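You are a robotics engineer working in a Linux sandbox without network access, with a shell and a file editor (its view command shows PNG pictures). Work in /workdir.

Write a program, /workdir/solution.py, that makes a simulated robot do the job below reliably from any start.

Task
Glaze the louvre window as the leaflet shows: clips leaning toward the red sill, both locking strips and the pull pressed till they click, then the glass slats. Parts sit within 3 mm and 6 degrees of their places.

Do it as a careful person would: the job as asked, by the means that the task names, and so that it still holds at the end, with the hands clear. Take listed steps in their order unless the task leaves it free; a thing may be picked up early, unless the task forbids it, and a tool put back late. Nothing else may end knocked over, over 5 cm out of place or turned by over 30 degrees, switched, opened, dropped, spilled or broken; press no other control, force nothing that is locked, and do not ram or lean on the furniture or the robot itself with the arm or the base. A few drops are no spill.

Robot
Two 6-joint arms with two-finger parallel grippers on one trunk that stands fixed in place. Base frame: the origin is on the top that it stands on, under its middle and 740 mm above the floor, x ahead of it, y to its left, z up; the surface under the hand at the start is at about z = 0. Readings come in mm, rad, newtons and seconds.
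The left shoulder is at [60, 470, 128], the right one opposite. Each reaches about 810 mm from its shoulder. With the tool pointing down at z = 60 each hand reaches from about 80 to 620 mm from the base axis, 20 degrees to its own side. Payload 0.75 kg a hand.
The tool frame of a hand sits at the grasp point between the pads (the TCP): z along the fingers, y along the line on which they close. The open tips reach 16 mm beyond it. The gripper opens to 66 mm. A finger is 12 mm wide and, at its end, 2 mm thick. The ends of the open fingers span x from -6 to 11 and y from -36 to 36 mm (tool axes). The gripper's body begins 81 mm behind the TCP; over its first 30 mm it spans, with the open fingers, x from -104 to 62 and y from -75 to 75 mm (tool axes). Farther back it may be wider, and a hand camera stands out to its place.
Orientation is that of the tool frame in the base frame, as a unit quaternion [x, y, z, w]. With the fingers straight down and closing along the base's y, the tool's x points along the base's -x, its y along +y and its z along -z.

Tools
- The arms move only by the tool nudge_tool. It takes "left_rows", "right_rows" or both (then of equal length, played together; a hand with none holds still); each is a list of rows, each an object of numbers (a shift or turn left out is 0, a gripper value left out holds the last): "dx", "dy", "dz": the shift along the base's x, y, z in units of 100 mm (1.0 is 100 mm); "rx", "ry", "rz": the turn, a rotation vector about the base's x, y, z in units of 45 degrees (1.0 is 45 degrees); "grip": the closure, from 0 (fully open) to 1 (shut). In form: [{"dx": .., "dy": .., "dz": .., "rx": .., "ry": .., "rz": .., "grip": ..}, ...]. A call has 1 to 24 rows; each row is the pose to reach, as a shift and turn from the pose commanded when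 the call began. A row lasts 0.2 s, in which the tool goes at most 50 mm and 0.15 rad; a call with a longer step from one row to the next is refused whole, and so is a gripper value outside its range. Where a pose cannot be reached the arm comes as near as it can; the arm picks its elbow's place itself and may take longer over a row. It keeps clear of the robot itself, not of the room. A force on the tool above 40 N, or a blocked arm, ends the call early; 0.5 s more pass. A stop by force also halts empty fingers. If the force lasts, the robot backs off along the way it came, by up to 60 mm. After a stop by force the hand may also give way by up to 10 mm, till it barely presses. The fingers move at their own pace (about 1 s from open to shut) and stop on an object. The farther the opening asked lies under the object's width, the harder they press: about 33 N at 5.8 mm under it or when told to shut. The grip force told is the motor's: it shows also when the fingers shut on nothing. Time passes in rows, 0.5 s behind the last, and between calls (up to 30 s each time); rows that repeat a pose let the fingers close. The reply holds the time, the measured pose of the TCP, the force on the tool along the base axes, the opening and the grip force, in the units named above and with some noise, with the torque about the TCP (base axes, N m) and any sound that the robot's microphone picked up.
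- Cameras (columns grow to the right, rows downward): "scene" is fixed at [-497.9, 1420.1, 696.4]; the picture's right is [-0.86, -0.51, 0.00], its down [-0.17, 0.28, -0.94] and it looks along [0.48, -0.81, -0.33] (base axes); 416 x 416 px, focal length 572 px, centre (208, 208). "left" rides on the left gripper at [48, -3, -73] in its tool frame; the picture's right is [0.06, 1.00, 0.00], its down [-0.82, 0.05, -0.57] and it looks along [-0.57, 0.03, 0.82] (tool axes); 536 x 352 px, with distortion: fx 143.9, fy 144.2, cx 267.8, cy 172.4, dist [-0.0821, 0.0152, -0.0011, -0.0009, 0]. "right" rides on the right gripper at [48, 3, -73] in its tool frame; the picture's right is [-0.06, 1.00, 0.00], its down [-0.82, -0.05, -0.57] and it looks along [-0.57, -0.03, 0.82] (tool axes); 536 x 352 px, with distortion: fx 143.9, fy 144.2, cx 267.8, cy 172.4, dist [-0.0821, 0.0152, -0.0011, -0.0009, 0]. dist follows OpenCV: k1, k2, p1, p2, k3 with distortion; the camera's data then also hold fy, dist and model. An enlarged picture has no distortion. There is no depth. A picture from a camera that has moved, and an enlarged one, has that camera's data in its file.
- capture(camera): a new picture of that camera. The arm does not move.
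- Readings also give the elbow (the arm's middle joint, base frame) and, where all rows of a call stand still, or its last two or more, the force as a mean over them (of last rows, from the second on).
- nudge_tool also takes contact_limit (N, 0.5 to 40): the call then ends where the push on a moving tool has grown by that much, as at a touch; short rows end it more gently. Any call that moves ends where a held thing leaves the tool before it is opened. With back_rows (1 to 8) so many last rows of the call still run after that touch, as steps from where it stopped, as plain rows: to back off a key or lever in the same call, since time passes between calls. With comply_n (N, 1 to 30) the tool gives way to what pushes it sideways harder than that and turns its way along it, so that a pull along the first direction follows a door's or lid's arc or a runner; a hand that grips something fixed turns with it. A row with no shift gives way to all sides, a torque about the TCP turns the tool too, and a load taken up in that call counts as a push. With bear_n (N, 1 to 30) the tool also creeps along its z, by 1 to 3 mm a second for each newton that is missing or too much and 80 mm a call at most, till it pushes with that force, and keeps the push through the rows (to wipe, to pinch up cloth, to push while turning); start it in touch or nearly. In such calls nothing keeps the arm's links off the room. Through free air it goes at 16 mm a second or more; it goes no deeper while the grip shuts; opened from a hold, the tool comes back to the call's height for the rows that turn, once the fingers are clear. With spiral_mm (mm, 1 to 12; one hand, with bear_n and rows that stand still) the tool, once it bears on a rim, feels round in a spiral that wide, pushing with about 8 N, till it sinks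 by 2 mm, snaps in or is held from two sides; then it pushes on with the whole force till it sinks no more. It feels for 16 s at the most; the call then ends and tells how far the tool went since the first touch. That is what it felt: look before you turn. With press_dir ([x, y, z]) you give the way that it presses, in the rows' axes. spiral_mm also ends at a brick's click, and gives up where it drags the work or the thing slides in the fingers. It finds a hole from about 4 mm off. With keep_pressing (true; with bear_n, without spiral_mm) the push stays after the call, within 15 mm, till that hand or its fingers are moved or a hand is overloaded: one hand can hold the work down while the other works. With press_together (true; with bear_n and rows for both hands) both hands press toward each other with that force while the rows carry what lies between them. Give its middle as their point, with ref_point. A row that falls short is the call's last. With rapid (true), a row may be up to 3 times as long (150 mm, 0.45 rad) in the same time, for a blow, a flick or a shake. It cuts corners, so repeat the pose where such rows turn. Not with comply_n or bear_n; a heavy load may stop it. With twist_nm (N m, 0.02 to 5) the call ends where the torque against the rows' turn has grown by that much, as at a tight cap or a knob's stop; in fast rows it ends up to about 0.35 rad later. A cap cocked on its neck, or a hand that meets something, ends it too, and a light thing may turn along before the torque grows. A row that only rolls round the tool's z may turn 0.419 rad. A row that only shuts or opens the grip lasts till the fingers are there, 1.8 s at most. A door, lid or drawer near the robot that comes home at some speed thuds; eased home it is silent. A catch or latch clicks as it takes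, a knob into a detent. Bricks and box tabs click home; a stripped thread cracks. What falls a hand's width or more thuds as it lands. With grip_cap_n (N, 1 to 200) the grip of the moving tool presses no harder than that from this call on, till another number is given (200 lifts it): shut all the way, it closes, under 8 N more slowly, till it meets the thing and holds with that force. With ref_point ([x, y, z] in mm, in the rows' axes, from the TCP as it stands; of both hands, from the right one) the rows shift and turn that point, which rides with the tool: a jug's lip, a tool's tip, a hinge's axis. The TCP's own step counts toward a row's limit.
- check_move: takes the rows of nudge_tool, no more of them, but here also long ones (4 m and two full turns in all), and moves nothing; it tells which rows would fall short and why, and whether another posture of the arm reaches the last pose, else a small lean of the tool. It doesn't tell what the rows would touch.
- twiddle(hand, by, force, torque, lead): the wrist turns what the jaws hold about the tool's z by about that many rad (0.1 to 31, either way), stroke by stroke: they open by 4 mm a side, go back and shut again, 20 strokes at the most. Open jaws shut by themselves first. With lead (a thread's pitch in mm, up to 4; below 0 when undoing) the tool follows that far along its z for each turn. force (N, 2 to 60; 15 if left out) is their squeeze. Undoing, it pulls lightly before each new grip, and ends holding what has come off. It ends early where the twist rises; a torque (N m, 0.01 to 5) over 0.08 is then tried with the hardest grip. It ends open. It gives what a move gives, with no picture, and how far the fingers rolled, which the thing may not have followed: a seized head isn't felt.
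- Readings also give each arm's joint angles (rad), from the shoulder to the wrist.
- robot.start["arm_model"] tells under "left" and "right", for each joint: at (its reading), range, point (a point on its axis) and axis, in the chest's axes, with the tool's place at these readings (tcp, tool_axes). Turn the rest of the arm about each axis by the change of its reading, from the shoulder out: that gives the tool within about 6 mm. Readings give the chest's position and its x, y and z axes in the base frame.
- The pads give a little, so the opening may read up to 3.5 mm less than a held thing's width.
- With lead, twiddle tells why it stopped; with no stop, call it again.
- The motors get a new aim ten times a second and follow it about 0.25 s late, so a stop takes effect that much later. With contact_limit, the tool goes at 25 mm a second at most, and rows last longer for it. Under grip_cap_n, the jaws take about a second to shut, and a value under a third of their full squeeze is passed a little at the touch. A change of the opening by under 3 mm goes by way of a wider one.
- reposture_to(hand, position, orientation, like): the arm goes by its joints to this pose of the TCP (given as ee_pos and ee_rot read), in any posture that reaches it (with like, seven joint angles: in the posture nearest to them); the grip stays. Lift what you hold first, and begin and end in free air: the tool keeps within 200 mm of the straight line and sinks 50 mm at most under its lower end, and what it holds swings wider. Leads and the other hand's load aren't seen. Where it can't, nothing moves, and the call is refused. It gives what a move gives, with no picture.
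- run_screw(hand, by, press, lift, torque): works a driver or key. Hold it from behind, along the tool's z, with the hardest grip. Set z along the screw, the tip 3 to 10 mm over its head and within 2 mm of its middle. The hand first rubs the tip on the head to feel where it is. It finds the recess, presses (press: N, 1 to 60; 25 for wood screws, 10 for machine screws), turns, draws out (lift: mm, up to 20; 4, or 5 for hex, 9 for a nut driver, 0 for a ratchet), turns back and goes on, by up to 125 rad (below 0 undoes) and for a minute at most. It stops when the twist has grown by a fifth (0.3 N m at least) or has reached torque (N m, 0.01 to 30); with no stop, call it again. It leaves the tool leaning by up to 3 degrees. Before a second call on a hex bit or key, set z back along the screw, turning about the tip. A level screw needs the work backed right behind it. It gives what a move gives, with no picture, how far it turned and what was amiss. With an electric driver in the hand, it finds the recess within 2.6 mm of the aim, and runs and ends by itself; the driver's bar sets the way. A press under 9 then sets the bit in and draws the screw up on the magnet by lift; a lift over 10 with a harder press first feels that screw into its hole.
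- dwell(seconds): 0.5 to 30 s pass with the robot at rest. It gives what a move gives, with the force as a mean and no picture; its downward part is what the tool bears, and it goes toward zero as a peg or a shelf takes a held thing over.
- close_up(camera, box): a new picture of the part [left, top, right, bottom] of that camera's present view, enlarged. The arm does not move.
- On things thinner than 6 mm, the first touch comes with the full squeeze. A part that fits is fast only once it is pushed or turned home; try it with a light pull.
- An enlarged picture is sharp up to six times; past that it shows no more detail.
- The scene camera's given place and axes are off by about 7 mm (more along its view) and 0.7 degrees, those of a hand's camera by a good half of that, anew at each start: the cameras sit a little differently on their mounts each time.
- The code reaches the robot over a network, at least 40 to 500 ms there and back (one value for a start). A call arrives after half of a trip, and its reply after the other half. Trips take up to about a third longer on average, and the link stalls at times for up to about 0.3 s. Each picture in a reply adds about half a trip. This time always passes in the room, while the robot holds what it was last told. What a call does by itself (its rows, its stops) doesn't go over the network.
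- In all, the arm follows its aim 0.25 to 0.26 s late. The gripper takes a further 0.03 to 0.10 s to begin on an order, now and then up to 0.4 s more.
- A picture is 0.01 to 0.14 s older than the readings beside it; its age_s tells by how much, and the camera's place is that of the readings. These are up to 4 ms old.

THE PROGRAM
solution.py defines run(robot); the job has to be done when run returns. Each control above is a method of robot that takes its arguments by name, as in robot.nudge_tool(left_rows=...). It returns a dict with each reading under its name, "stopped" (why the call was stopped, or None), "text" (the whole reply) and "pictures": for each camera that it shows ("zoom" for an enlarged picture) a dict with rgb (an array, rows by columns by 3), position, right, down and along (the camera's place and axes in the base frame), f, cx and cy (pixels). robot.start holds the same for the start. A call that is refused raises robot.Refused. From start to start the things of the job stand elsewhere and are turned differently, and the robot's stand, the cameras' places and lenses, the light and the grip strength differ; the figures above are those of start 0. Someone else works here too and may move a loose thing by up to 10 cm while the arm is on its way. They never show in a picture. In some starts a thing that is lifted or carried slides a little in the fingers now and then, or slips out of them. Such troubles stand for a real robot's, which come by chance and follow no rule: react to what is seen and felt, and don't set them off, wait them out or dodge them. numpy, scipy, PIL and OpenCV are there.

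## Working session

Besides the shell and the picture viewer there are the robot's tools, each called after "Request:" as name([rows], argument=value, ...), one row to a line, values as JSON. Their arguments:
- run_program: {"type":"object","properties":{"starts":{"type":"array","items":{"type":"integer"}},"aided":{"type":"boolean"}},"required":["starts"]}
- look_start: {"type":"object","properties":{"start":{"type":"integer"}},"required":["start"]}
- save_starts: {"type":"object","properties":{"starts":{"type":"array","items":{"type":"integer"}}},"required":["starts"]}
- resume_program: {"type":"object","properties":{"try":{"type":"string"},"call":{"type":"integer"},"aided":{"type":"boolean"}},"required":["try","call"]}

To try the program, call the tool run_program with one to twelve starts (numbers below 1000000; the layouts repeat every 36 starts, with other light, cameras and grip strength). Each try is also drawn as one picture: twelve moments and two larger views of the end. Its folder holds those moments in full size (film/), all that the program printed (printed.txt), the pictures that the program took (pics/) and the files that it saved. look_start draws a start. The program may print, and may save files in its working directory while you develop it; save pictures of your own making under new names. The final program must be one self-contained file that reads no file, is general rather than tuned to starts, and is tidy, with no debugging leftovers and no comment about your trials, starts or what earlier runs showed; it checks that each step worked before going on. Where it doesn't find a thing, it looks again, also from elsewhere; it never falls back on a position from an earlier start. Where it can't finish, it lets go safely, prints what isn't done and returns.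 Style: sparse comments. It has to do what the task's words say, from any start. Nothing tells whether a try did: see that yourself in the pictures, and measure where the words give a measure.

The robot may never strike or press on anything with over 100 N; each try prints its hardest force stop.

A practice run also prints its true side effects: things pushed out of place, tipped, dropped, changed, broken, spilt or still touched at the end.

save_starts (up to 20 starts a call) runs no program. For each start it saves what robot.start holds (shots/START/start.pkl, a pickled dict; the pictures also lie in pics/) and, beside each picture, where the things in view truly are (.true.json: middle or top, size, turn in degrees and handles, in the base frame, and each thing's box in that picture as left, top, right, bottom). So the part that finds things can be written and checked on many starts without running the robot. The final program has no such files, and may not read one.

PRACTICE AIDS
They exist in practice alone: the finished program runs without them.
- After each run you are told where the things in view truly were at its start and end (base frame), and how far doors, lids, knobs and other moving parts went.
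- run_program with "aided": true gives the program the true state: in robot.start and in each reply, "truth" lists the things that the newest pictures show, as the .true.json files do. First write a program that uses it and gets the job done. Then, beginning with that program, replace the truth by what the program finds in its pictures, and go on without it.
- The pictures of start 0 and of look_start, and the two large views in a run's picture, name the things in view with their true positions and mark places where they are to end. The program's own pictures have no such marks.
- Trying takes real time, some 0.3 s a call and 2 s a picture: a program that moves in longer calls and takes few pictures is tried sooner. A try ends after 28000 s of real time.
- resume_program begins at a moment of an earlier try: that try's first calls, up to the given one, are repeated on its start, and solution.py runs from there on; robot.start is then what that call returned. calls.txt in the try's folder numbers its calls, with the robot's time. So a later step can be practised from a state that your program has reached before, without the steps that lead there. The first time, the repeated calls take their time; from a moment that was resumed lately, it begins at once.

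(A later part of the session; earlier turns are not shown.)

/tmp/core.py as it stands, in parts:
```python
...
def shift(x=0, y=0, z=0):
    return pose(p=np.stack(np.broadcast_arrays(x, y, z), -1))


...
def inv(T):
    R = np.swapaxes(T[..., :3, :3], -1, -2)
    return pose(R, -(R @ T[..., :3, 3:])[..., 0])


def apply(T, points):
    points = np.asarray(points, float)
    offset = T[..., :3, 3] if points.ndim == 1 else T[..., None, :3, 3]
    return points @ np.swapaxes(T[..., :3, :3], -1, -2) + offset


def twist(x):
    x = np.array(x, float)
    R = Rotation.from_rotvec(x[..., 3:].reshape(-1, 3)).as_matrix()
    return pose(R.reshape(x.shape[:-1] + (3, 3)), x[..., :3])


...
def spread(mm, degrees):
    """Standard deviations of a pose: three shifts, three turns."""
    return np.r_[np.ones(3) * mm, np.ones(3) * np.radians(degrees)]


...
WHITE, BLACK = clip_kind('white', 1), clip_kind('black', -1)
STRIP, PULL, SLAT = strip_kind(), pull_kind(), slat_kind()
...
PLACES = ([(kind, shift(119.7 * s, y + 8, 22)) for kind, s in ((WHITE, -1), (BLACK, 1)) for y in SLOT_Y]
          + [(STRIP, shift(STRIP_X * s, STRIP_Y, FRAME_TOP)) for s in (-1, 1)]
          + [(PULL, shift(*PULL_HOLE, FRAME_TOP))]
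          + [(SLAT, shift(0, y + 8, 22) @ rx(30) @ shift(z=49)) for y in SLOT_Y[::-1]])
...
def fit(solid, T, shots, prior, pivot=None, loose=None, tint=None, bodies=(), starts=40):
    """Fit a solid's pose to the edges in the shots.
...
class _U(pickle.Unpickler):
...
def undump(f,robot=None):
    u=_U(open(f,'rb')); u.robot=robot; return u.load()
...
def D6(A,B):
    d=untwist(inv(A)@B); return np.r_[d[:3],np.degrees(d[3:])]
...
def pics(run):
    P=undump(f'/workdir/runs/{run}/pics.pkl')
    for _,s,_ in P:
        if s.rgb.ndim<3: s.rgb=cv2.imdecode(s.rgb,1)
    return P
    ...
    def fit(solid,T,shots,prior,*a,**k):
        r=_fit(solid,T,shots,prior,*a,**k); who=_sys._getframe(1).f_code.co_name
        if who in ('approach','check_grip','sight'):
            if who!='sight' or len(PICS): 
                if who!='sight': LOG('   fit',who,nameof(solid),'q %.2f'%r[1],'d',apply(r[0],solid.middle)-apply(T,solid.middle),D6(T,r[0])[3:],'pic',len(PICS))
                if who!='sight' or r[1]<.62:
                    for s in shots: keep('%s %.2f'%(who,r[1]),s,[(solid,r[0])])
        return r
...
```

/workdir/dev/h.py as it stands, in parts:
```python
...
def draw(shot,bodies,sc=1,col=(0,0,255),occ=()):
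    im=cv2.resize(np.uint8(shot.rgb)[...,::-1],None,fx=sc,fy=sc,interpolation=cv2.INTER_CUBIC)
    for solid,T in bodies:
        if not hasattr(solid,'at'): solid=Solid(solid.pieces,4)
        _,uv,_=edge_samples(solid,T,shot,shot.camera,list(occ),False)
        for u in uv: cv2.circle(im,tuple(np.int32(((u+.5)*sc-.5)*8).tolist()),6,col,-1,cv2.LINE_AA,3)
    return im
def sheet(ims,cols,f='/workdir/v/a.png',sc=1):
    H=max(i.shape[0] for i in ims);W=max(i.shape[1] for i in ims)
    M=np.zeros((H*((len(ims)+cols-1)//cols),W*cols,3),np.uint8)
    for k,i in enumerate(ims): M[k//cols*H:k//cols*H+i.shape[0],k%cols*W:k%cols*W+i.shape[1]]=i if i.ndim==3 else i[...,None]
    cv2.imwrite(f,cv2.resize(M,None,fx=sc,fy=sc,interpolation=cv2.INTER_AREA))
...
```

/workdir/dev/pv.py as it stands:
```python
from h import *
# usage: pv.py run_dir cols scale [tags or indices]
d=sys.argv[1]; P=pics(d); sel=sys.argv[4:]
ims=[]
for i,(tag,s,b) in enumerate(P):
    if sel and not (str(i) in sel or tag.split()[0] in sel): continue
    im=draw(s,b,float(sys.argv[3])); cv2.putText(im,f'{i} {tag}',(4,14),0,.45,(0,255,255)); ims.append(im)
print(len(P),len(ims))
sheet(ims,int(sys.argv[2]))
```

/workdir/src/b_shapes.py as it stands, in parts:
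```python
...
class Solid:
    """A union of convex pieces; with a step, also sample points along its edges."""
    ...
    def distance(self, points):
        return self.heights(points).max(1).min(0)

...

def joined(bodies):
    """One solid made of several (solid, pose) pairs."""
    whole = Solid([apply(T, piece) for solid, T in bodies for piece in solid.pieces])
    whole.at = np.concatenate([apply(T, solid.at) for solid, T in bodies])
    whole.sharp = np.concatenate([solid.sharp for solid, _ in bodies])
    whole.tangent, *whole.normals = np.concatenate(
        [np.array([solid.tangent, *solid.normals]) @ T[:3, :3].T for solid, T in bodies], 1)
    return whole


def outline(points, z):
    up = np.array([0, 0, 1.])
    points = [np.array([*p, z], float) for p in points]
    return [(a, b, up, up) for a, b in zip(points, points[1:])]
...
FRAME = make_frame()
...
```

View /workdir/runs/021_start44/film.png

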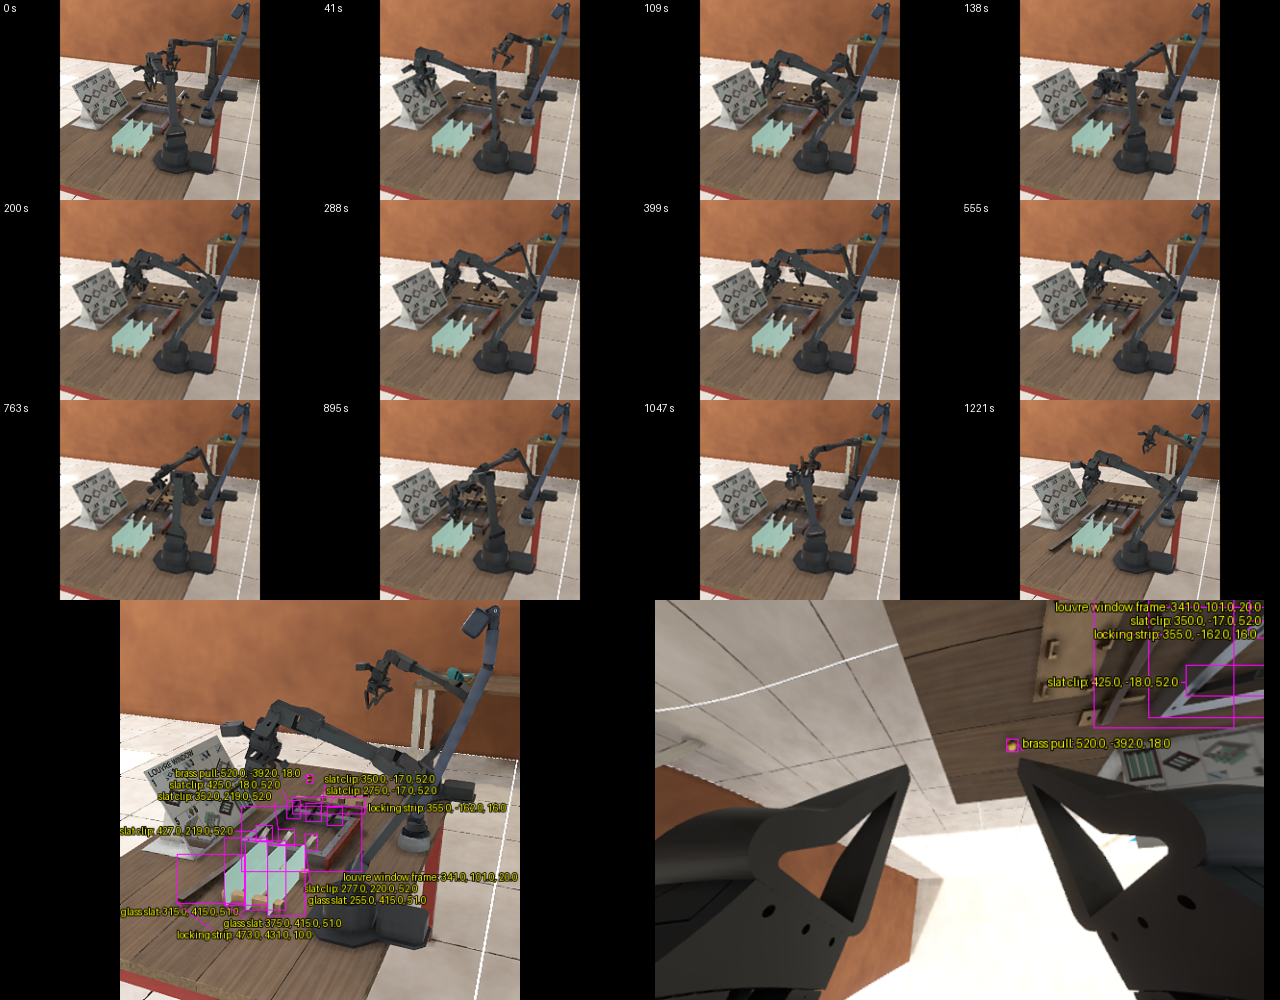

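```bash
cd /workdir && awk '/mark k6/{f=1} f' runs/021_start44/log.txt | cut -c1-170 | head -90
```

```text
== mark k6 call 309
> fill #309 t686 cpu43 6
> pick #309 t686 cpu43
> locate #309 t686 cpu43 ('strip', [355.0, -108.0, 15.0])
   seek strip 0.90 [ 352.3 -109.9   16.7] tilt 0 low 6.8 pic 74
   plan 10.3 left [ 0. 37.  7.] [-0.   -0.71 -0.71] 21 34
   #319 l approach w34.0 z53.2 miss [ 0.3  0.4 -1. ] [-0.1  0.2 -0. ] F [-3. 21. -0.]
   fit approach strip q 0.95 d [-2.32 -0.85  0.83] [-0.12  0.5  -0.27] pic 76
   #321 l grasp w34.0 z37.1 miss [-0.   1.7 -2.8] [-0.7  0.4  0.2] F [-4. 21.  2.]
   #322 l settle w34.0 z32.2 miss [ 0.3 -0.  -1.5] [-0.1 -0.   0.2] F [-1.  3.  2.]
   #323 l grasp w34.0 z25.2 miss [-0.5 -1.6  2.1] [ 0.4 -0.  -0. ] F [-4. 14.  2.]
   #324 l grasp w34.0 z23.2 miss [-0.3 -0.4  0.8] [ 0.2 -0.   0. ] F [-0. -4.  3.]
   width 19.9 of 21.0
   #326 l back_off w19.9 z72.5 miss [-0.7  0.5 -0.2] [0.4 0.2 0.3] F [ 0. -3. -5.]
   bring left [ inf  inf 9.49]
> hand_over #326 t725 cpu44 left
   #331 r approach w34.0 z176.9 miss [-1.5  1.1 -1.6] [ 0.2 -0.3  0.2] F [-8. -5.  1.]
   fit approach strip q 0.84 d [-1.13  1.45 -2.7 ] [ 1.09 -2.68  0.77] pic 78
   #333 r grasp w34.0 z172.1 miss [ 0.5 -1.  -0.7] [-0.1  0.2  0.2] F [-4. -6.  1.]
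   #334 r settle w34.0 z170.1 miss [ 0.1  0.1 -0.9] [ 0.2 -0.2  0.2] F [-8. -8.  1.]
   #335 r grasp w34.0 z167.3 miss [-0.2 -0.4 -0.9] [ 0.2 -0.2  0. ] F [-7. -8.  2.]
   width 20.1 of 21.0
   #338 l back_off w28.9 z245.1 miss [-0.5 -0.3 -0.2] [0.  0.  0.2] F [-1. -0. -5.]
   bring right [ inf 8.36]
> hand_over #339 t754 cpu45 right
   #344 l approach w33.8 z210.7 miss [ 0.6 -0.8 -1.1] [0.2 0.2 0.1] F [-1. -8. -4.]
   fit approach strip q 0.74 d [ 3.1  -3.77 -1.98] [-0.39  2.88  0.05] pic 80
   #346 l grasp w33.8 z205.7 miss [-0.2  0.6 -0.7] [0.1 0.  0. ] F [-1.  7.  1.]
   #347 l settle w33.8 z205.9 miss [-1.2  0.   0.2] [-0.   0.  -0.1] F [-2.  7.  2.]
   #348 l grasp w33.8 z204.2 miss [-1.2 -0.4 -0.3] [-0.   0.  -0.1] F [-3.  7.  2.]
   width 19.9 of 21.0
   #351 r back_off w29.1 z192.8 miss [ 0.9  0.7 -1. ] [0.1 0.1 0.1] F [ 9. 10. -3.]
   bring left [1.11]
> insert #352 t781 cpu45 left 6
   #355 l insert w19.9 z67.1 miss [ 0.1 -0.1  0.4] [ 0.2 -0.2 -0. ] F [ 1. -0.  3.]
   sight right False 0.51 [ 0.67  1.71 -0.3   0.1   0.07  0.06]
   sight left True 0.64 [-0.55 -0.29 -1.18 -0.17  0.24 -0.19]
   sight right False 0.51 [-1.56  3.03 -0.24  0.34  0.49  0.13]
   sight left True 0.64 [-0.05 -0.05 -0.11 -0.08  0.05  0.01]
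   fit check_grip strip q 0.83 d [-1.05  0.22  2.83] [-0.62 -0.99  0.21] pic 84
   tips [[-0.4, -1.0, 20.9], [0.0, -1.1, 17.7]]
   #359 l enter_peg w19.9 z60.4 miss [ 0.1 -0.1  0.2] [ 0.2  0.1 -0.2] F [1. 1. 3.]
   #360 l settle w19.9 z57.7 miss [ 0.2 -0.   1. ] [ 0.1  0.1 -0.2] F [ 1. -0.  4.]
   #361 l settle w19.9 z56.6 miss [ 0.   0.1 -0.1] [ 0.   0.2 -0.2] F [0. 1. 2.]
   #362 l enter_peg w19.9 z49.7 miss [ 1.5 -0.2  0.6] [ 0.1 -0.3  0.1] F [ 1. -0.  4.]
   heights [2.77 4.01]
   #363 l enter_peg w19.9 z50.1 miss [-0.  1.  1.] [-0.1 -0.1 -0. ] F [-7.  7. -0.]
   wiggled [3.75 4.08]
   sight right False 0.52 [ 0.17  0.2   0.4   0.08 -0.03 -0.04]
   sight left False 0.59 [ 0.69 -1.06  0.56 -0.08  0.06 -0.01]
   sight right False 0.47 [-2.07  1.86  0.25  0.25  0.4  -0.38]
   sight left False 0.56 [ 0.43 -1.65 -1.24 -0.05  0.12  0.01]
!!  the frame is not where it was
> recover #365 t807 cpu47
   #366 l back_off w19.9 z92.4 miss [-0.4 -0.7  0.7] [-0.1 -0.1  0.2] F [-0. -1. -6.]
   sight right True 0.89 [-1.26 -2.13 -2.6  -0.07  0.    0.58]
   sight right True 0.91 [-0.13  0.65 -0.26  0.11  0.08  0.02]
   sight right True 0.92 [-0.66  2.1   0.08  0.28  0.18  0.05]
   examine 0.96 [ 0.77  0.01 -1.07 -0.58 -3.1   0.21] pic 90
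   bring left [1.99]
> insert #376 t827 cpu50 left 6
   #379 l insert w19.9 z65.9 miss [-0.4  0.9  0.4] [ 0.2 -0.1 -0.2] F [ 2. -1.  4.]
   sight right False 0.47 [ 0.03  1.   -2.97  0.11 -0.27 -0.07]
   sight left False 0.52 [-0.85 -0.89  0.05 -0.06  0.16  0.17]
   sight right False 0.57 [ 7.67  1.12  0.22  0.2  -0.84 -0.67]
   sight left False 0.56 [-0.66 -1.4  -2.06 -0.04  0.04  0.18]
!!  the frame is not where it was
> recover #382 t844 cpu51
   #383 l back_off w19.9 z90.8 miss [-0.1  0.1  0.3] [ 0.  0. -0.] F [ 0. -1. -6.]
   sight right True 0.93 [-3.91  0.81 -0.22  0.05  0.21  0.53]
   sight right True 0.91 [-1.49  1.71  1.06  0.18  0.3   0.01]
   sight right True 0.94 [-2.07  0.28  1.41  0.09  0.27  0.05]
   examine 0.94 [-1.6   0.16 -1.48  0.17  8.93  0.43] pic 96
   bring left [1.44]
> insert #393 t866 cpu54 left 6
   #397 l insert w19.9 z66.4 miss [-1.  -0.2 -0.7] [0.  0.3 0.4] F [-2. -0.  3.]
   sight right False 0.50 [-3.24  0.1  -0.2   0.1   0.43  0.13]
   sight left True 0.62 [ 0.17 -1.89 -1.49 -0.18  0.13 -0.16]
   sight right False 0.50 [-2.01  1.08 -0.59  0.04  0.43  0.35]
   sight left True 0.62 [-0.06 -0.1  -0.04 -0.07  0.02  0.02]
   fit check_grip strip q 0.76 d [-1.52  0.78  2.64] [ 0.27 -0.95 -0.34] pic 100
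   tips [[-2.8, -0.6, 19.9], [0.9, -0.7, 18.9]]
   #401 l enter_peg w19.9 z59.3 miss [-0.2  0.2 -0.9] [0.1 0.2 0.2] F [-4.  4.  0.]
   #402 l settle w19.9 z56.6 miss [ 0.3 -0.1 -0.1] [ 0.2 -0.1  0.2] F [ 1. -0.  4.]
   #403 l enter_peg w19.9 z53.6 miss [ 0.4 -0.7  4.3] [ 0.3 -0.3  0.2] F [ 1. -0. 14.]
   heights [6.63 7.75]
   #404 l enter_peg w19.9 z48.6 miss [ 1.   1.1 -0.6] [-0.  0.  0.] F [-7.  6. -0.]
   wiggled [2.4  2.33]
   sight right False 0.48 [-2.07 -0.49  0.91  0.04  0.35 -0.18]
   sight left False 0.60 [-0.5  -0.97  0.19 -0.22 -0.11  0.04]
```

```bash
cd /workdir && awk '/mark k0/{f=1} /mark k2/{f=0} f' runs/021_start44/log.txt | cut -c1-150 | head -90
```

```text
== mark k0 call 28
> fill #28 t49 cpu24 0
> pick #28 t49 cpu24
> locate #28 t49 cpu24 ('white clip', [143.0, 53.0, 15.0])
   seek white clip 0.90 [106.8  56.5  13.5] tilt 67 low 2.3 pic 0
   plan 5.3 right [  8. -19.  33.] [-0. -1.  0.] 15 28
   fit approach white clip q 0.90 d [-1.23 -0.26  3.26] [-0.92 -1.45  1.42] pic 2
   #40 r grasp w27.9 z38.4 miss [-0.1  0.2  1.8] [-0.4  0.  -0.4] F [-1. -7.  2.]
   #41 r settle w27.9 z27.8 miss [ 0.9 -0.1 -0.7] [ 0.   0.1 -0. ] F [ 1. -1.  2.]
   #42 r grasp w27.9 z15.4 miss [ 0.5 -0.2  0.6] [-0.2 -0.1 -0.4] F [0. 2. 3.]
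   width 14.1 of 15.0
   #44 r back_off w14.1 z62.5 miss [ 0.7  0.1 -0.4] [ 0.3 -0.2  0.1] F [-0.  3. -5.]
   fit check_grip white clip q 0.89 d [ 1.51 -0.34 -0.48] [-0.55 -0.82 -0.44] pic 3
   bring right [ inf 5.47]
> hand_over #45 t119 cpu26 right
   fit check_grip white clip q 0.91 d [ 0.07  0.29 -0.2 ] [-1.29  0.28  0.1 ] pic 4
   fit approach white clip q 0.79 d [0.32 0.8  2.66] [ 1.48  0.38 -0.4 ] pic 5
   #50 l grasp w27.9 z180.9 miss [ 0.6  0.8 -0.3] [-0.1 -0.3 -0. ] F [1. 0. 4.]
   #51 l settle w27.9 z172.7 miss [ 0.2  1.1 -1. ] [-0.2 -0.3 -0. ] F [-0. -0.  4.]
   #52 l grasp w27.9 z160.0 miss [ 0.1  0.4 -1.3] [-0.2 -0.1  0.1] F [-7.  7. -0.]
   width 14.1 of 15.0
   #55 r back_off w23.0 z161.0 miss [-0.1  0.2 -1.7] [ 0.1 -0.1 -0.2] F [ 8.  8. -4.]
   fit check_grip white clip q 0.90 d [ 0.04 -0.33  1.72] [0.12 0.03 0.13] pic 6
   bring left [0.34]
> insert #57 t143 cpu26 left 0
   #60 l insert w14.1 z100.5 miss [ 0.6  0.8 -1.1] [ 0.2  0.1 -0. ] F [ 1. -0.  4.]
   sight right True 0.78 [ 0.76  0.97  0.09 -0.06 -0.21 -0.26]
   sight left True 0.69 [ 0.29 -0.15  0.    0.01 -0.18  0.12]
   fit check_grip white clip q 0.93 d [ 0.33 -0.26 -2.25] [ 0.34  0.57 -1.03] pic 7
   tips [[-2.2, 0.6, 28.2]]
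   #64 l enter_peg w14.1 z99.4 miss [ 0.2  0.4 -0.6] [-0.1 -0.  -0.1] F [-0.  1. -0.]
   #65 l settle w14.1 z96.6 miss [-0.8 -0.6  0.1] [-0.1  0.3  0.1] F [ 2. -0.  4.]
   #66 l enter_peg w14.1 z89.0 miss [ 0.1 -0.6 -0.1] [ 0.1  0.2 -0. ] F [ 0. -0.  4.]
   heights [17.03]
   #67 l push w14.1 z72.5 miss [ 0.6 -0.8  3.5] [-0.2  0.2 -0.3] F [-3.  1. 14.]
   heights [0.57]
   #68 l insert w14.1 z72.5 miss [-0.1 -0.   0.1] [-0.  0. -0.] F [-0. -1.  1.]
   #70 l back_off w23.0 z105.7 miss [-0.5  1.  -0.6] [-0.   0.   0.2] F [ 0.  0. -5.]
   sight right True 0.75 [ 0.41  0.21  0.21  0.11 -0.16 -0.09]
   sight left True 0.83 [ 1.17  0.21 -0.06  0.   -0.12 -0.17]
END 0 0.85 off 1.4 turned 2.9 [ 0.55  0.41  1.17  2.46  1.28 -0.73] pic 9
== mark k1 call 72
> fill #72 t173 cpu27 1
> pick #72 t173 cpu27
> locate #72 t173 cpu27 ('white clip', [589.0, -247.0, 15.0])
   seek white clip 0.90 [ 576.4 -281.7   17.9] tilt 65 low 6.0 pic 11
   plan 5.6 right [  7. -19.  33.] [-0.   -0.94 -0.34] 15 28
   fit approach white clip q 0.90 d [-1.02 -1.65 -1.37] [ 0.46 -0.09 -0.03] pic 13
   #82 r grasp w27.6 z40.4 miss [-0.9 -0.8 -0.1] [-0.3  0.4 -0.1] F [22.  9. -1.]
   #83 r settle w27.6 z30.0 miss [-0.9 -0.2 -1.5] [-0.1  0.1 -0.1] F [ 6.  3. -0.]
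   #84 r settle w27.6 z32.5 miss [-0.3  0.   1. ] [ 0.   0.1 -0. ] F [-17.  -7.  -1.]
   #85 r grasp w27.6 z17.9 miss [-0.3  1.   1.3] [ 0.1 -0.  -0.1] F [1. 1. 4.]
   width 13.9 of 15.0
   #87 r back_off w13.9 z65.9 miss [-0.6 -0.3 -0.7] [-0.1  0.1 -0.1] F [ 1.  1. -6.]
   fit check_grip white clip q 0.93 d [ 0.8   1.77 -1.93] [-0.09  0.22 -0.24] pic 14
   bring right [ inf 5.63]
> hand_over #88 t207 cpu28 right
   fit check_grip white clip q 0.93 d [-0.01 -0.03  0.  ] [-0.63  0.1  -0.16] pic 15
   fit approach white clip q 0.78 d [1.6  2.8  0.83] [ 0.47  0.1  -0.1 ] pic 16
   #94 l grasp w27.9 z177.3 miss [2.  0.5 2.3] [-0.   0.2  0.2] F [ 1. -0.  4.]
   #95 l settle w27.9 z166.8 miss [ 0.1  1.3 -1.9] [-0.1 -0.1 -0.2] F [-7.  8.  1.]
   #96 l settle w27.9 z167.5 miss [ 0.2 -0.2 -1.2] [-0.  -0.3  0.1] F [-6.  7. -1.]
   #97 l grasp w27.9 z157.0 miss [-0.9 -0.1 -1.1] [-0.1 -0.4  0.2] F [-4.  6.  1.]
   width 14.1 of 15.0
   #100 r back_off w23.0 z179.5 miss [-0.9 -0.4 -1.3] [ 0.1 -0.1  0.2] F [ 0.  2. -5.]
   fit check_grip white clip q 0.87 d [ 0.41  0.81 -0.16] [-0.6  -0.14  0.36] pic 17
   bring left [0.32]
> insert #102 t236 cpu28 left 1
   #105 l insert w14.1 z103.0 miss [0.7 0.1 0.6] [ 0.   0.1 -0.1] F [ 0. -1.  4.]
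   sight right True 0.67 [-0.42 -0.15 -1.95 -0.54  0.34 -0.09]
   sight left True 0.77 [ 0.05 -0.16 -0.93 -0.13 -0.17 -0.2 ]
   fit check_grip white clip q 0.92 d [-0.26 -0.   -2.25] [ 0.63  0.52 -0.63] pic 18
   tips [[-1.0, 0.3, 28.5]]
   #109 l enter_peg w14.1 z99.8 miss [-0.9  1.5 -1. ] [ 0.1 -0.2 -0.2] F [-6.  6. -0.]
   #110 l settle w14.1 z97.7 miss [-0.5  0.2  0.4] [ 0.1 -0.1 -0. ] F [2. 0. 4.]
   #111 l enter_peg w14.1 z90.0 miss [0.3 0.1 0.1] [ 0.2 -0.1  0.4] F [-0.  0.  5.]
   heights [17.21]
   #112 l push w14.1 z72.6 miss [0.3 0.1 2.8] [-0.2  0.3 -0.4] F [-0. -1. 11.]
   heights [-0.14]
   #113 l insert w14.1 z72.6 miss [-0.1 -0.1 -0. ] [0.  0.1 0. ] F [ 3. -2.  0.]
   #115 l back_off w23.0 z104.8 miss [-0.7  0.3 -1.6] [ 0.1 -0.2  0.3] F [ 1. -0. -5.]
   sight right True 0.63 [ 0.3  -0.46 -0.21 -0.16 -0.07 -0.09]
   sight left True 0.76 [ 0.36  0.25 -0.22  0.03 -0.2   0.05]
END 1 0.92 off 0.7 turned 2.7 [-0.24  0.61  0.33  2.19  1.23 -1.08] pic 20
```

```bash
cd /workdir/dev && python3 pv.py 021_start44 2 1.3 82 83 84 85 86 87 88 89
```

```text
150 8
```

View /workdir/v/a.png

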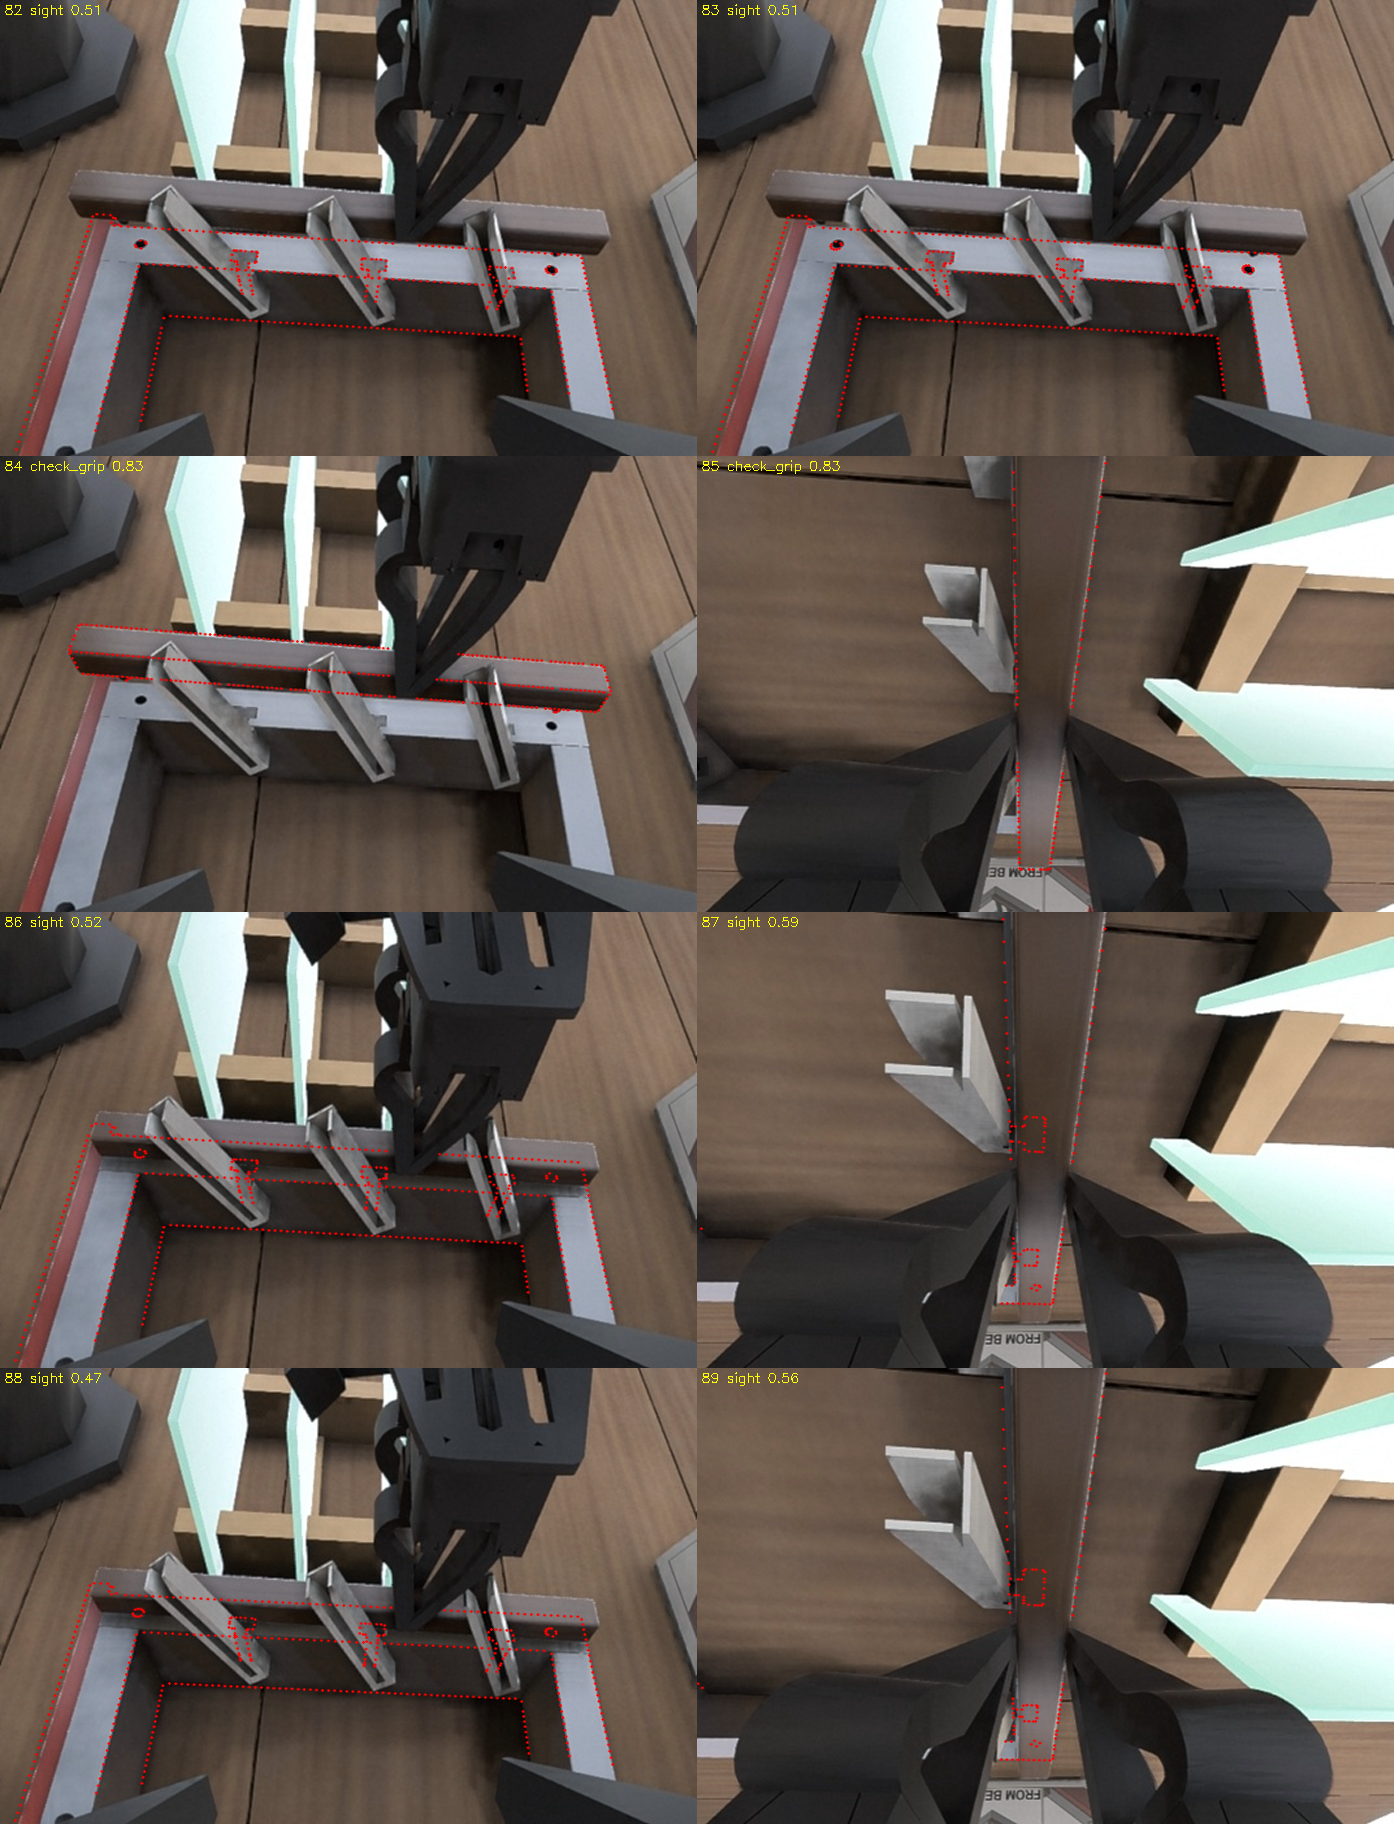

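```bash
cd /workdir/dev && cat > r1.py <<'E'
from h import *
ims=[]
for s in (36,38,39,40,43):
    P=pics(f'021_start{s}')
    k=[i for i,p in enumerate(P) if p[0].startswith('seek')][-2:]
    for i in k:
        tag,sh,b=P[i]; im=draw(sh,b,1.); cv2.putText(im,f'{s} {i} {tag}',(4,14),0,.45,(0,255,255)); ims.append(im)
sheet(ims,2)
E
python3 r1.py; for s in 36 38 39 40 43; do grep -E 'seek|plan|reach' ../runs/021_start$s/log.txt | tail -6 | cut -c1-120; done; grep -B8 -A3 'does not reach' ../runs/021_start38/log.txt | cut -c1-140|head -30
```

```text
   seek white clip 0.81 [ 364.5 -356.8   19.1] tilt 65 low 5.3 pic 29
   plan inf
   seek white clip 0.88 [ 362.9 -357.7   20.6] tilt 66 low 6.5 pic 31
   plan inf
   seek white clip 0.87 [ 364.2 -356.5   19.3] tilt 65 low 5.5 pic 33
   plan inf
   seek black clip 0.92 [534.  -22.3   9.7] tilt 65 low -1.6 pic 51
   plan inf
   seek black clip 0.94 [534.  -23.7  12.2] tilt 66 low 1.3 pic 53
   plan inf
   seek black clip 0.94 [533.6 -23.5  12. ] tilt 66 low 1.1 pic 55
   plan inf
   seek black clip 0.93 [ 245.4 -252.9   13.5] tilt 64 low 1.4 pic 61
   plan inf
   seek black clip 0.94 [ 245.5 -252.6   14.2] tilt 63 low 2.0 pic 63
   plan inf
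   seek black clip 0.95 [ 245.8 -252.9   11.8] tilt 64 low -0.3 pic 65
   plan inf
   seek black clip 0.92 [ 406.7 -196.1   12.6] tilt 68 low -0.1 pic 54
   plan inf
   seek black clip 0.86 [ 406.7 -196.4   12. ] tilt 68 low -0.6 pic 56
   plan inf
   seek black clip 0.80 [ 406.8 -196.    12.2] tilt 68 low -0.5 pic 58
   plan inf
   seek white clip 0.89 [ 158.  -342.4   14.7] tilt 66 low 3.7 pic 30
   plan inf
   seek white clip 0.92 [ 157.6 -341.8   14.3] tilt 67 low 3.2 pic 32
   plan inf
   seek white clip 0.92 [ 157.4 -341.9   14.1] tilt 66 low 3.1 pic 34
   plan inf
== mark k5 call 189
> fill #189 t383 cpu34 5
> pick #189 t383 cpu34
> locate #189 t383 cpu34 ('black clip', [515.0, 10.0, 17.0])
   seek black clip 0.67 [535.2 -21.2   9.9] tilt 68 low -5.0 pic 43
   plan 2.5 right [ -8. -19.  33.] [-0.   -0.5  -0.87] 15 28
   fit approach black clip q 0.60 d [-0.54 -1.7  -0.39] [-1.92 -0.81  0.64] pic 45
   fit approach black clip q 0.86 d [-1.03 -1.68 -4.3 ] [ -2.08   5.63 -10.68] pic 46
!!  the right arm does not reach
> recover #196 t399 cpu35
!!  the right arm does not reach
> recover #196 t399 cpu35
> pick #196 t399 cpu35
> locate #196 t399 cpu35 ('black clip', [517.0, 8.0, 14.0])
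```

View /workdir/v/a.png

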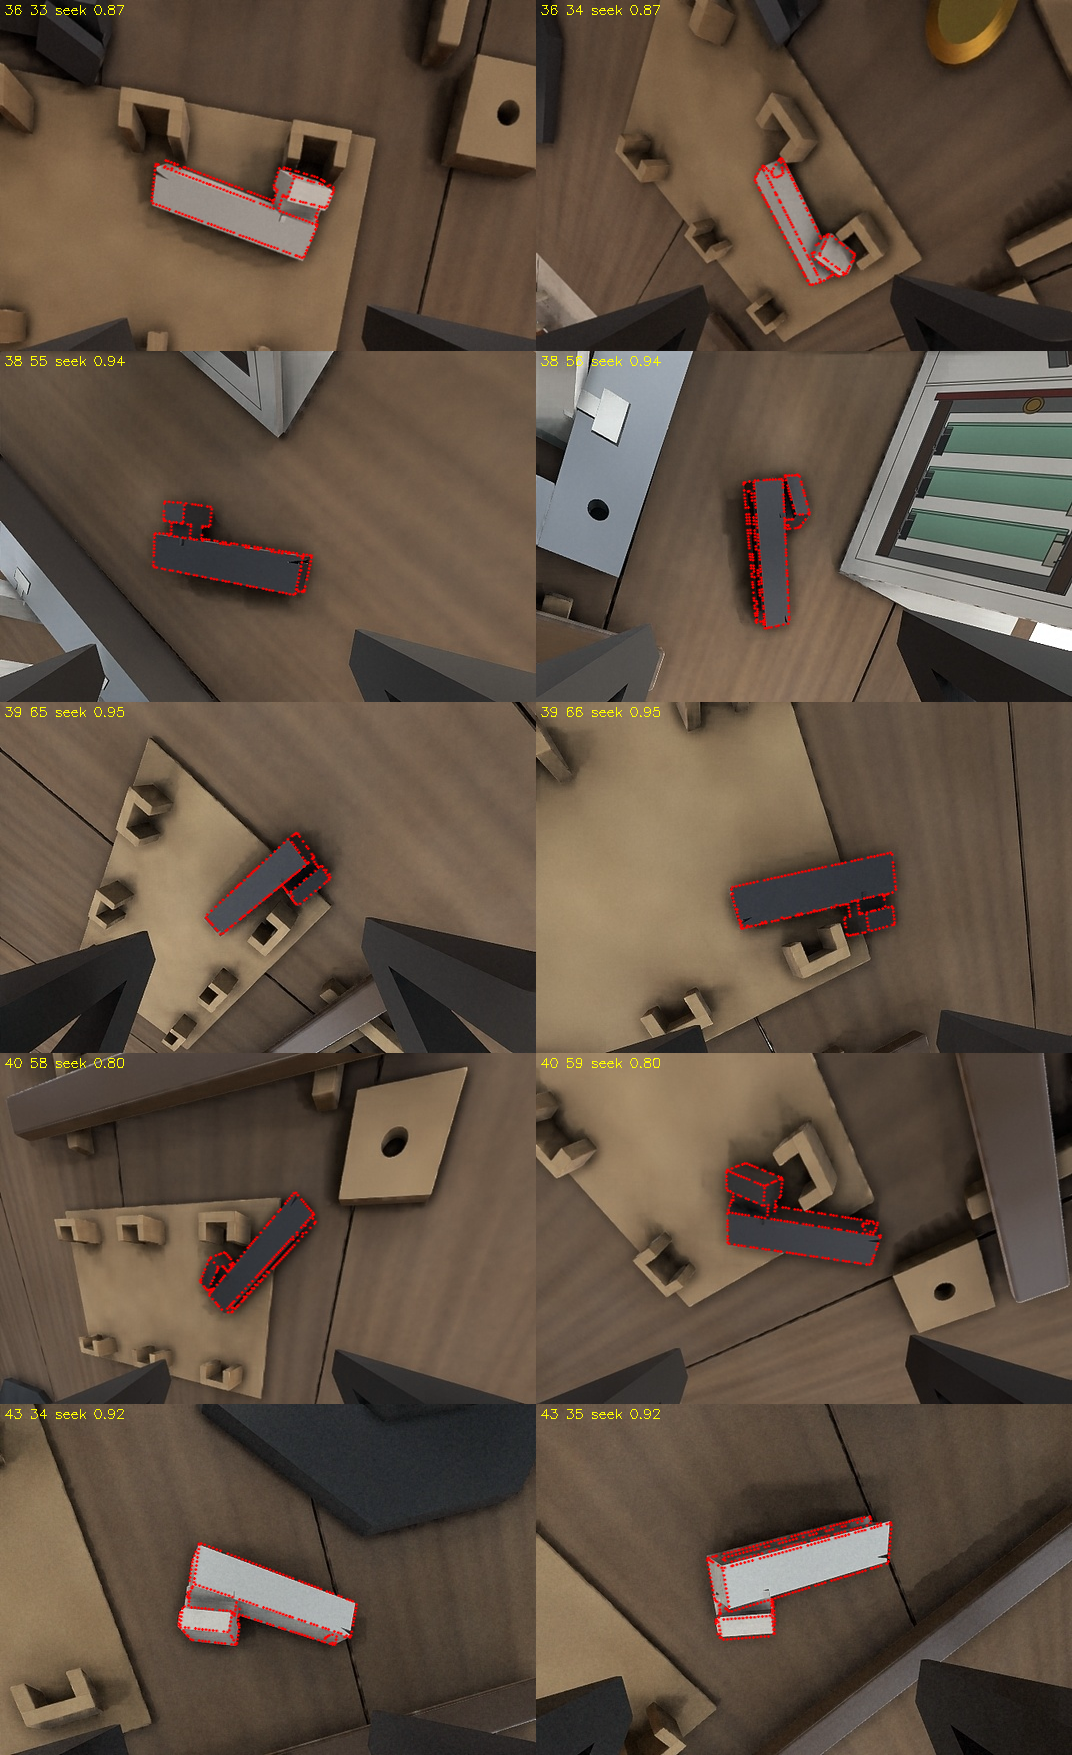

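```bash
cd /workdir && cp -r src /tmp/src_021 && python3 - <<'E'
import re
def sub(f,a,b,n=1):
    s=open('src/'+f).read(); assert s.count(a)>=1,(f,a); open('src/'+f,'w').write(s.replace(a,b,n))
sub('b_shapes.py','''def joined(bodies):
    """One solid made of several (solid, pose) pairs."""
    whole = Solid([apply(T, piece) for solid, T in bodies for piece in solid.pieces])
    whole.at = np.concatenate([apply(T, solid.at) for solid, T in bodies])
    whole.sharp = np.concatenate([solid.sharp for solid, _ in bodies])
    whole.tangent, *whole.normals = np.concatenate(
        [np.array([solid.tangent, *solid.normals]) @ T[:3, :3].T for solid, T in bodies], 1)
    return whole
''','''def joined(bodies):
    """One solid made of several (solid, pose) pairs, without the edges at which they meet."""
    whole, samples, sharp = Solid([apply(T, piece) for solid, T in bodies for piece in solid.pieces]), [], []
    for solid, T in bodies:
        at, keep = apply(T, solid.at), np.ones(len(solid.at), bool)
        for other, place in bodies:
            keep &= (place is T) | (other.distance(apply(inv(place), at)) > 1.2)
        samples.append(np.r_[[at], np.array([solid.tangent, *solid.normals]) @ T[:3, :3].T][:, keep])
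        sharp.append(solid.sharp[keep])
    whole.at, whole.tangent, *whole.normals = np.concatenate(samples, 1)
    whole.sharp = np.concatenate(sharp)
    return whole
''')
E
cd dev && cat > r2.py <<'E'
from h import *
P=pics('021_start44')
job,_=undump('/workdir/runs/021_start44/k6.pkl')
for i in (82,86,87,85,94,95,98,99,102,103):
    tag,sh,b=P[i]
    F=[p for p in P[:i+1] if p[0].startswith('sight')][-1][2][0][1]
    part=[p for p in P[:i+3] if p[0].startswith(('check','exam'))][-1][2]
    if i in(86,87): part=[(STRIP.solid,F@PLACES[6][1]@shift(z=3))]
    out=[]
    for name in ('frame','nominal','seated'):
        clips=[(k.solid,T@(twist(np.r_[0,.4,.3,np.radians([1.8,1.4*(1 if k is WHITE else -1),0])]) if name!='nominal' else np.eye(4))) for k,T in PLACES[:6]]
        W=FRAME if name=='frame' else joined([(FRAME,np.eye(4))]+clips)
        T,q,_=fit(W,F,[sh],spread(1.5,.4),sh.camera,bodies=part+([(s,F@T) for s,T in clips] if name=='frame' else []))
        out.append('%s %.2f %s'%(name,q,D6(F,T)[:3].round(1)))
    print(i,tag,sh.arm.name,*out)
    if sh.arm.name=='right' or i==85:
      for k,(kind,pl) in enumerate(PLACES[:3]):
        Tc,q,_=fit(kind.solid,T@pl,[sh],spread(.4,2),T@pl@shift(-8,-8,7),bodies=part+[(FRAME,T)])
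        print('     clip',k,'%.2f'%q,D6(T@pl,Tc))
E
OMP_NUM_THREADS=1 python3 r2.py
```

```text
82 sight 0.51 right frame 0.79 [-0.3 -0.  -0.5] nominal 0.53 [-0.6 -1.1 -1.5] seated 0.74 [-0.3 -0.7 -0.7]
     clip 0 0.79 [ 0.05  0.72  0.31  2.74  0.72 -1.05]
     clip 1 0.81 [ 0.    0.67  0.24  2.01  1.52 -0.82]
     clip 2 0.77 [ 0.53  0.33  0.42  2.11  0.36 -3.04]
86 sight 0.52 right frame 0.80 [-0.4 -0.1 -0.3] nominal 0.48 [ 0.3 -0.4 -0.6] seated 0.75 [-0.2 -0.8 -0.9]
     clip 0 0.86 [ 0.13  0.64  0.37  2.71  0.84 -1.07]
     clip 1 0.84 [-0.07  0.76  0.1   1.72  1.95 -0.05]
     clip 2 0.72 [ 0.42  0.49  0.28  2.14  0.98 -2.13]
87 sight 0.59 left frame 0.91 [0.1 0.2 0.1] nominal 0.59 [-0.2 -0.  -0.9] seated 0.79 [-0.  -0.2  0.1]
85 check_grip 0.83 left frame 0.83 [-2.1 -0.8 -1.3] nominal 0.62 [-1.8  0.1 -0.3] seated 0.74 [-1.8  0.3 -0.7]
     clip 0 1.00 [0.18 0.27 0.02 0.12 0.17 0.61]
     clip 1 0.72 [-0.11  0.18  0.56  1.59  1.09  0.3 ]
     clip 2 0.24 [-0.04  0.02  0.14 -0.2  -1.11  0.06]
94 sight 0.57 right frame 0.80 [-0.6  0.1 -0.6] nominal 0.63 [-0.1 -0.5 -1.1] seated 0.78 [-0.2  0.6 -0.5]
     clip 0 0.87 [ 0.17  0.43  0.46  2.59  0.63 -1.15]
     clip 1 0.82 [ 0.21  0.67  0.29  2.03  0.57 -0.79]
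     clip 2 0.72 [-0.07  0.41  0.16  1.93  1.13 -0.  ]
95 sight 0.56 left frame 0.54 [-4.1 -0.8 -0.7] nominal 0.43 [-0.5 -0.3 -0.8] seated 0.55 [-0.3  1.7 -0.9]
98 sight 0.50 right frame 0.70 [-0.5  0.1 -0. ] nominal 0.61 [-0.9 -1.6 -1.7] seated 0.75 [-0.6 -0.4 -0.5]
     clip 0 0.85 [ 0.04  0.57  0.26  2.47  1.05 -1.18]
     clip 1 0.79 [ 0.08  0.71  0.34  2.49  0.56 -0.63]
     clip 2 0.79 [ 0.49  0.31  0.45  2.06  0.   -2.62]
99 sight 0.50 right frame 0.71 [-0.7 -0.2 -0.4] nominal 0.61 [-1.2 -1.9 -2.2] seated 0.75 [-0.8 -0.7 -0.9]
     clip 0 0.85 [ 0.03  0.53  0.25  2.37  1.13 -1.  ]
     clip 1 0.79 [ 0.08  0.7   0.35  2.53  0.55 -0.65]
     clip 2 0.79 [ 0.48  0.31  0.45  2.08  0.04 -2.6 ]
102 sight 0.48 right frame 0.52 [-0.2  0.5  0.6] nominal 0.53 [-0.8 -0.  -0. ] seated 0.68 [0.3 0.1 0.4]
     clip 0 0.81 [-0.    0.45  0.32  2.22  1.24 -0.62]
     clip 1 0.85 [ 0.16  0.68  0.43  2.46  0.52 -0.87]
     clip 2 0.76 [ 0.13  0.62  0.07  1.96  1.71 -0.76]
103 sight 0.60 left frame 0.71 [ 0.6  0.1 -0. ] nominal 0.59 [-0.5  0.5  0.3] seated 0.72 [-1.1  1.1 -0.1]
```

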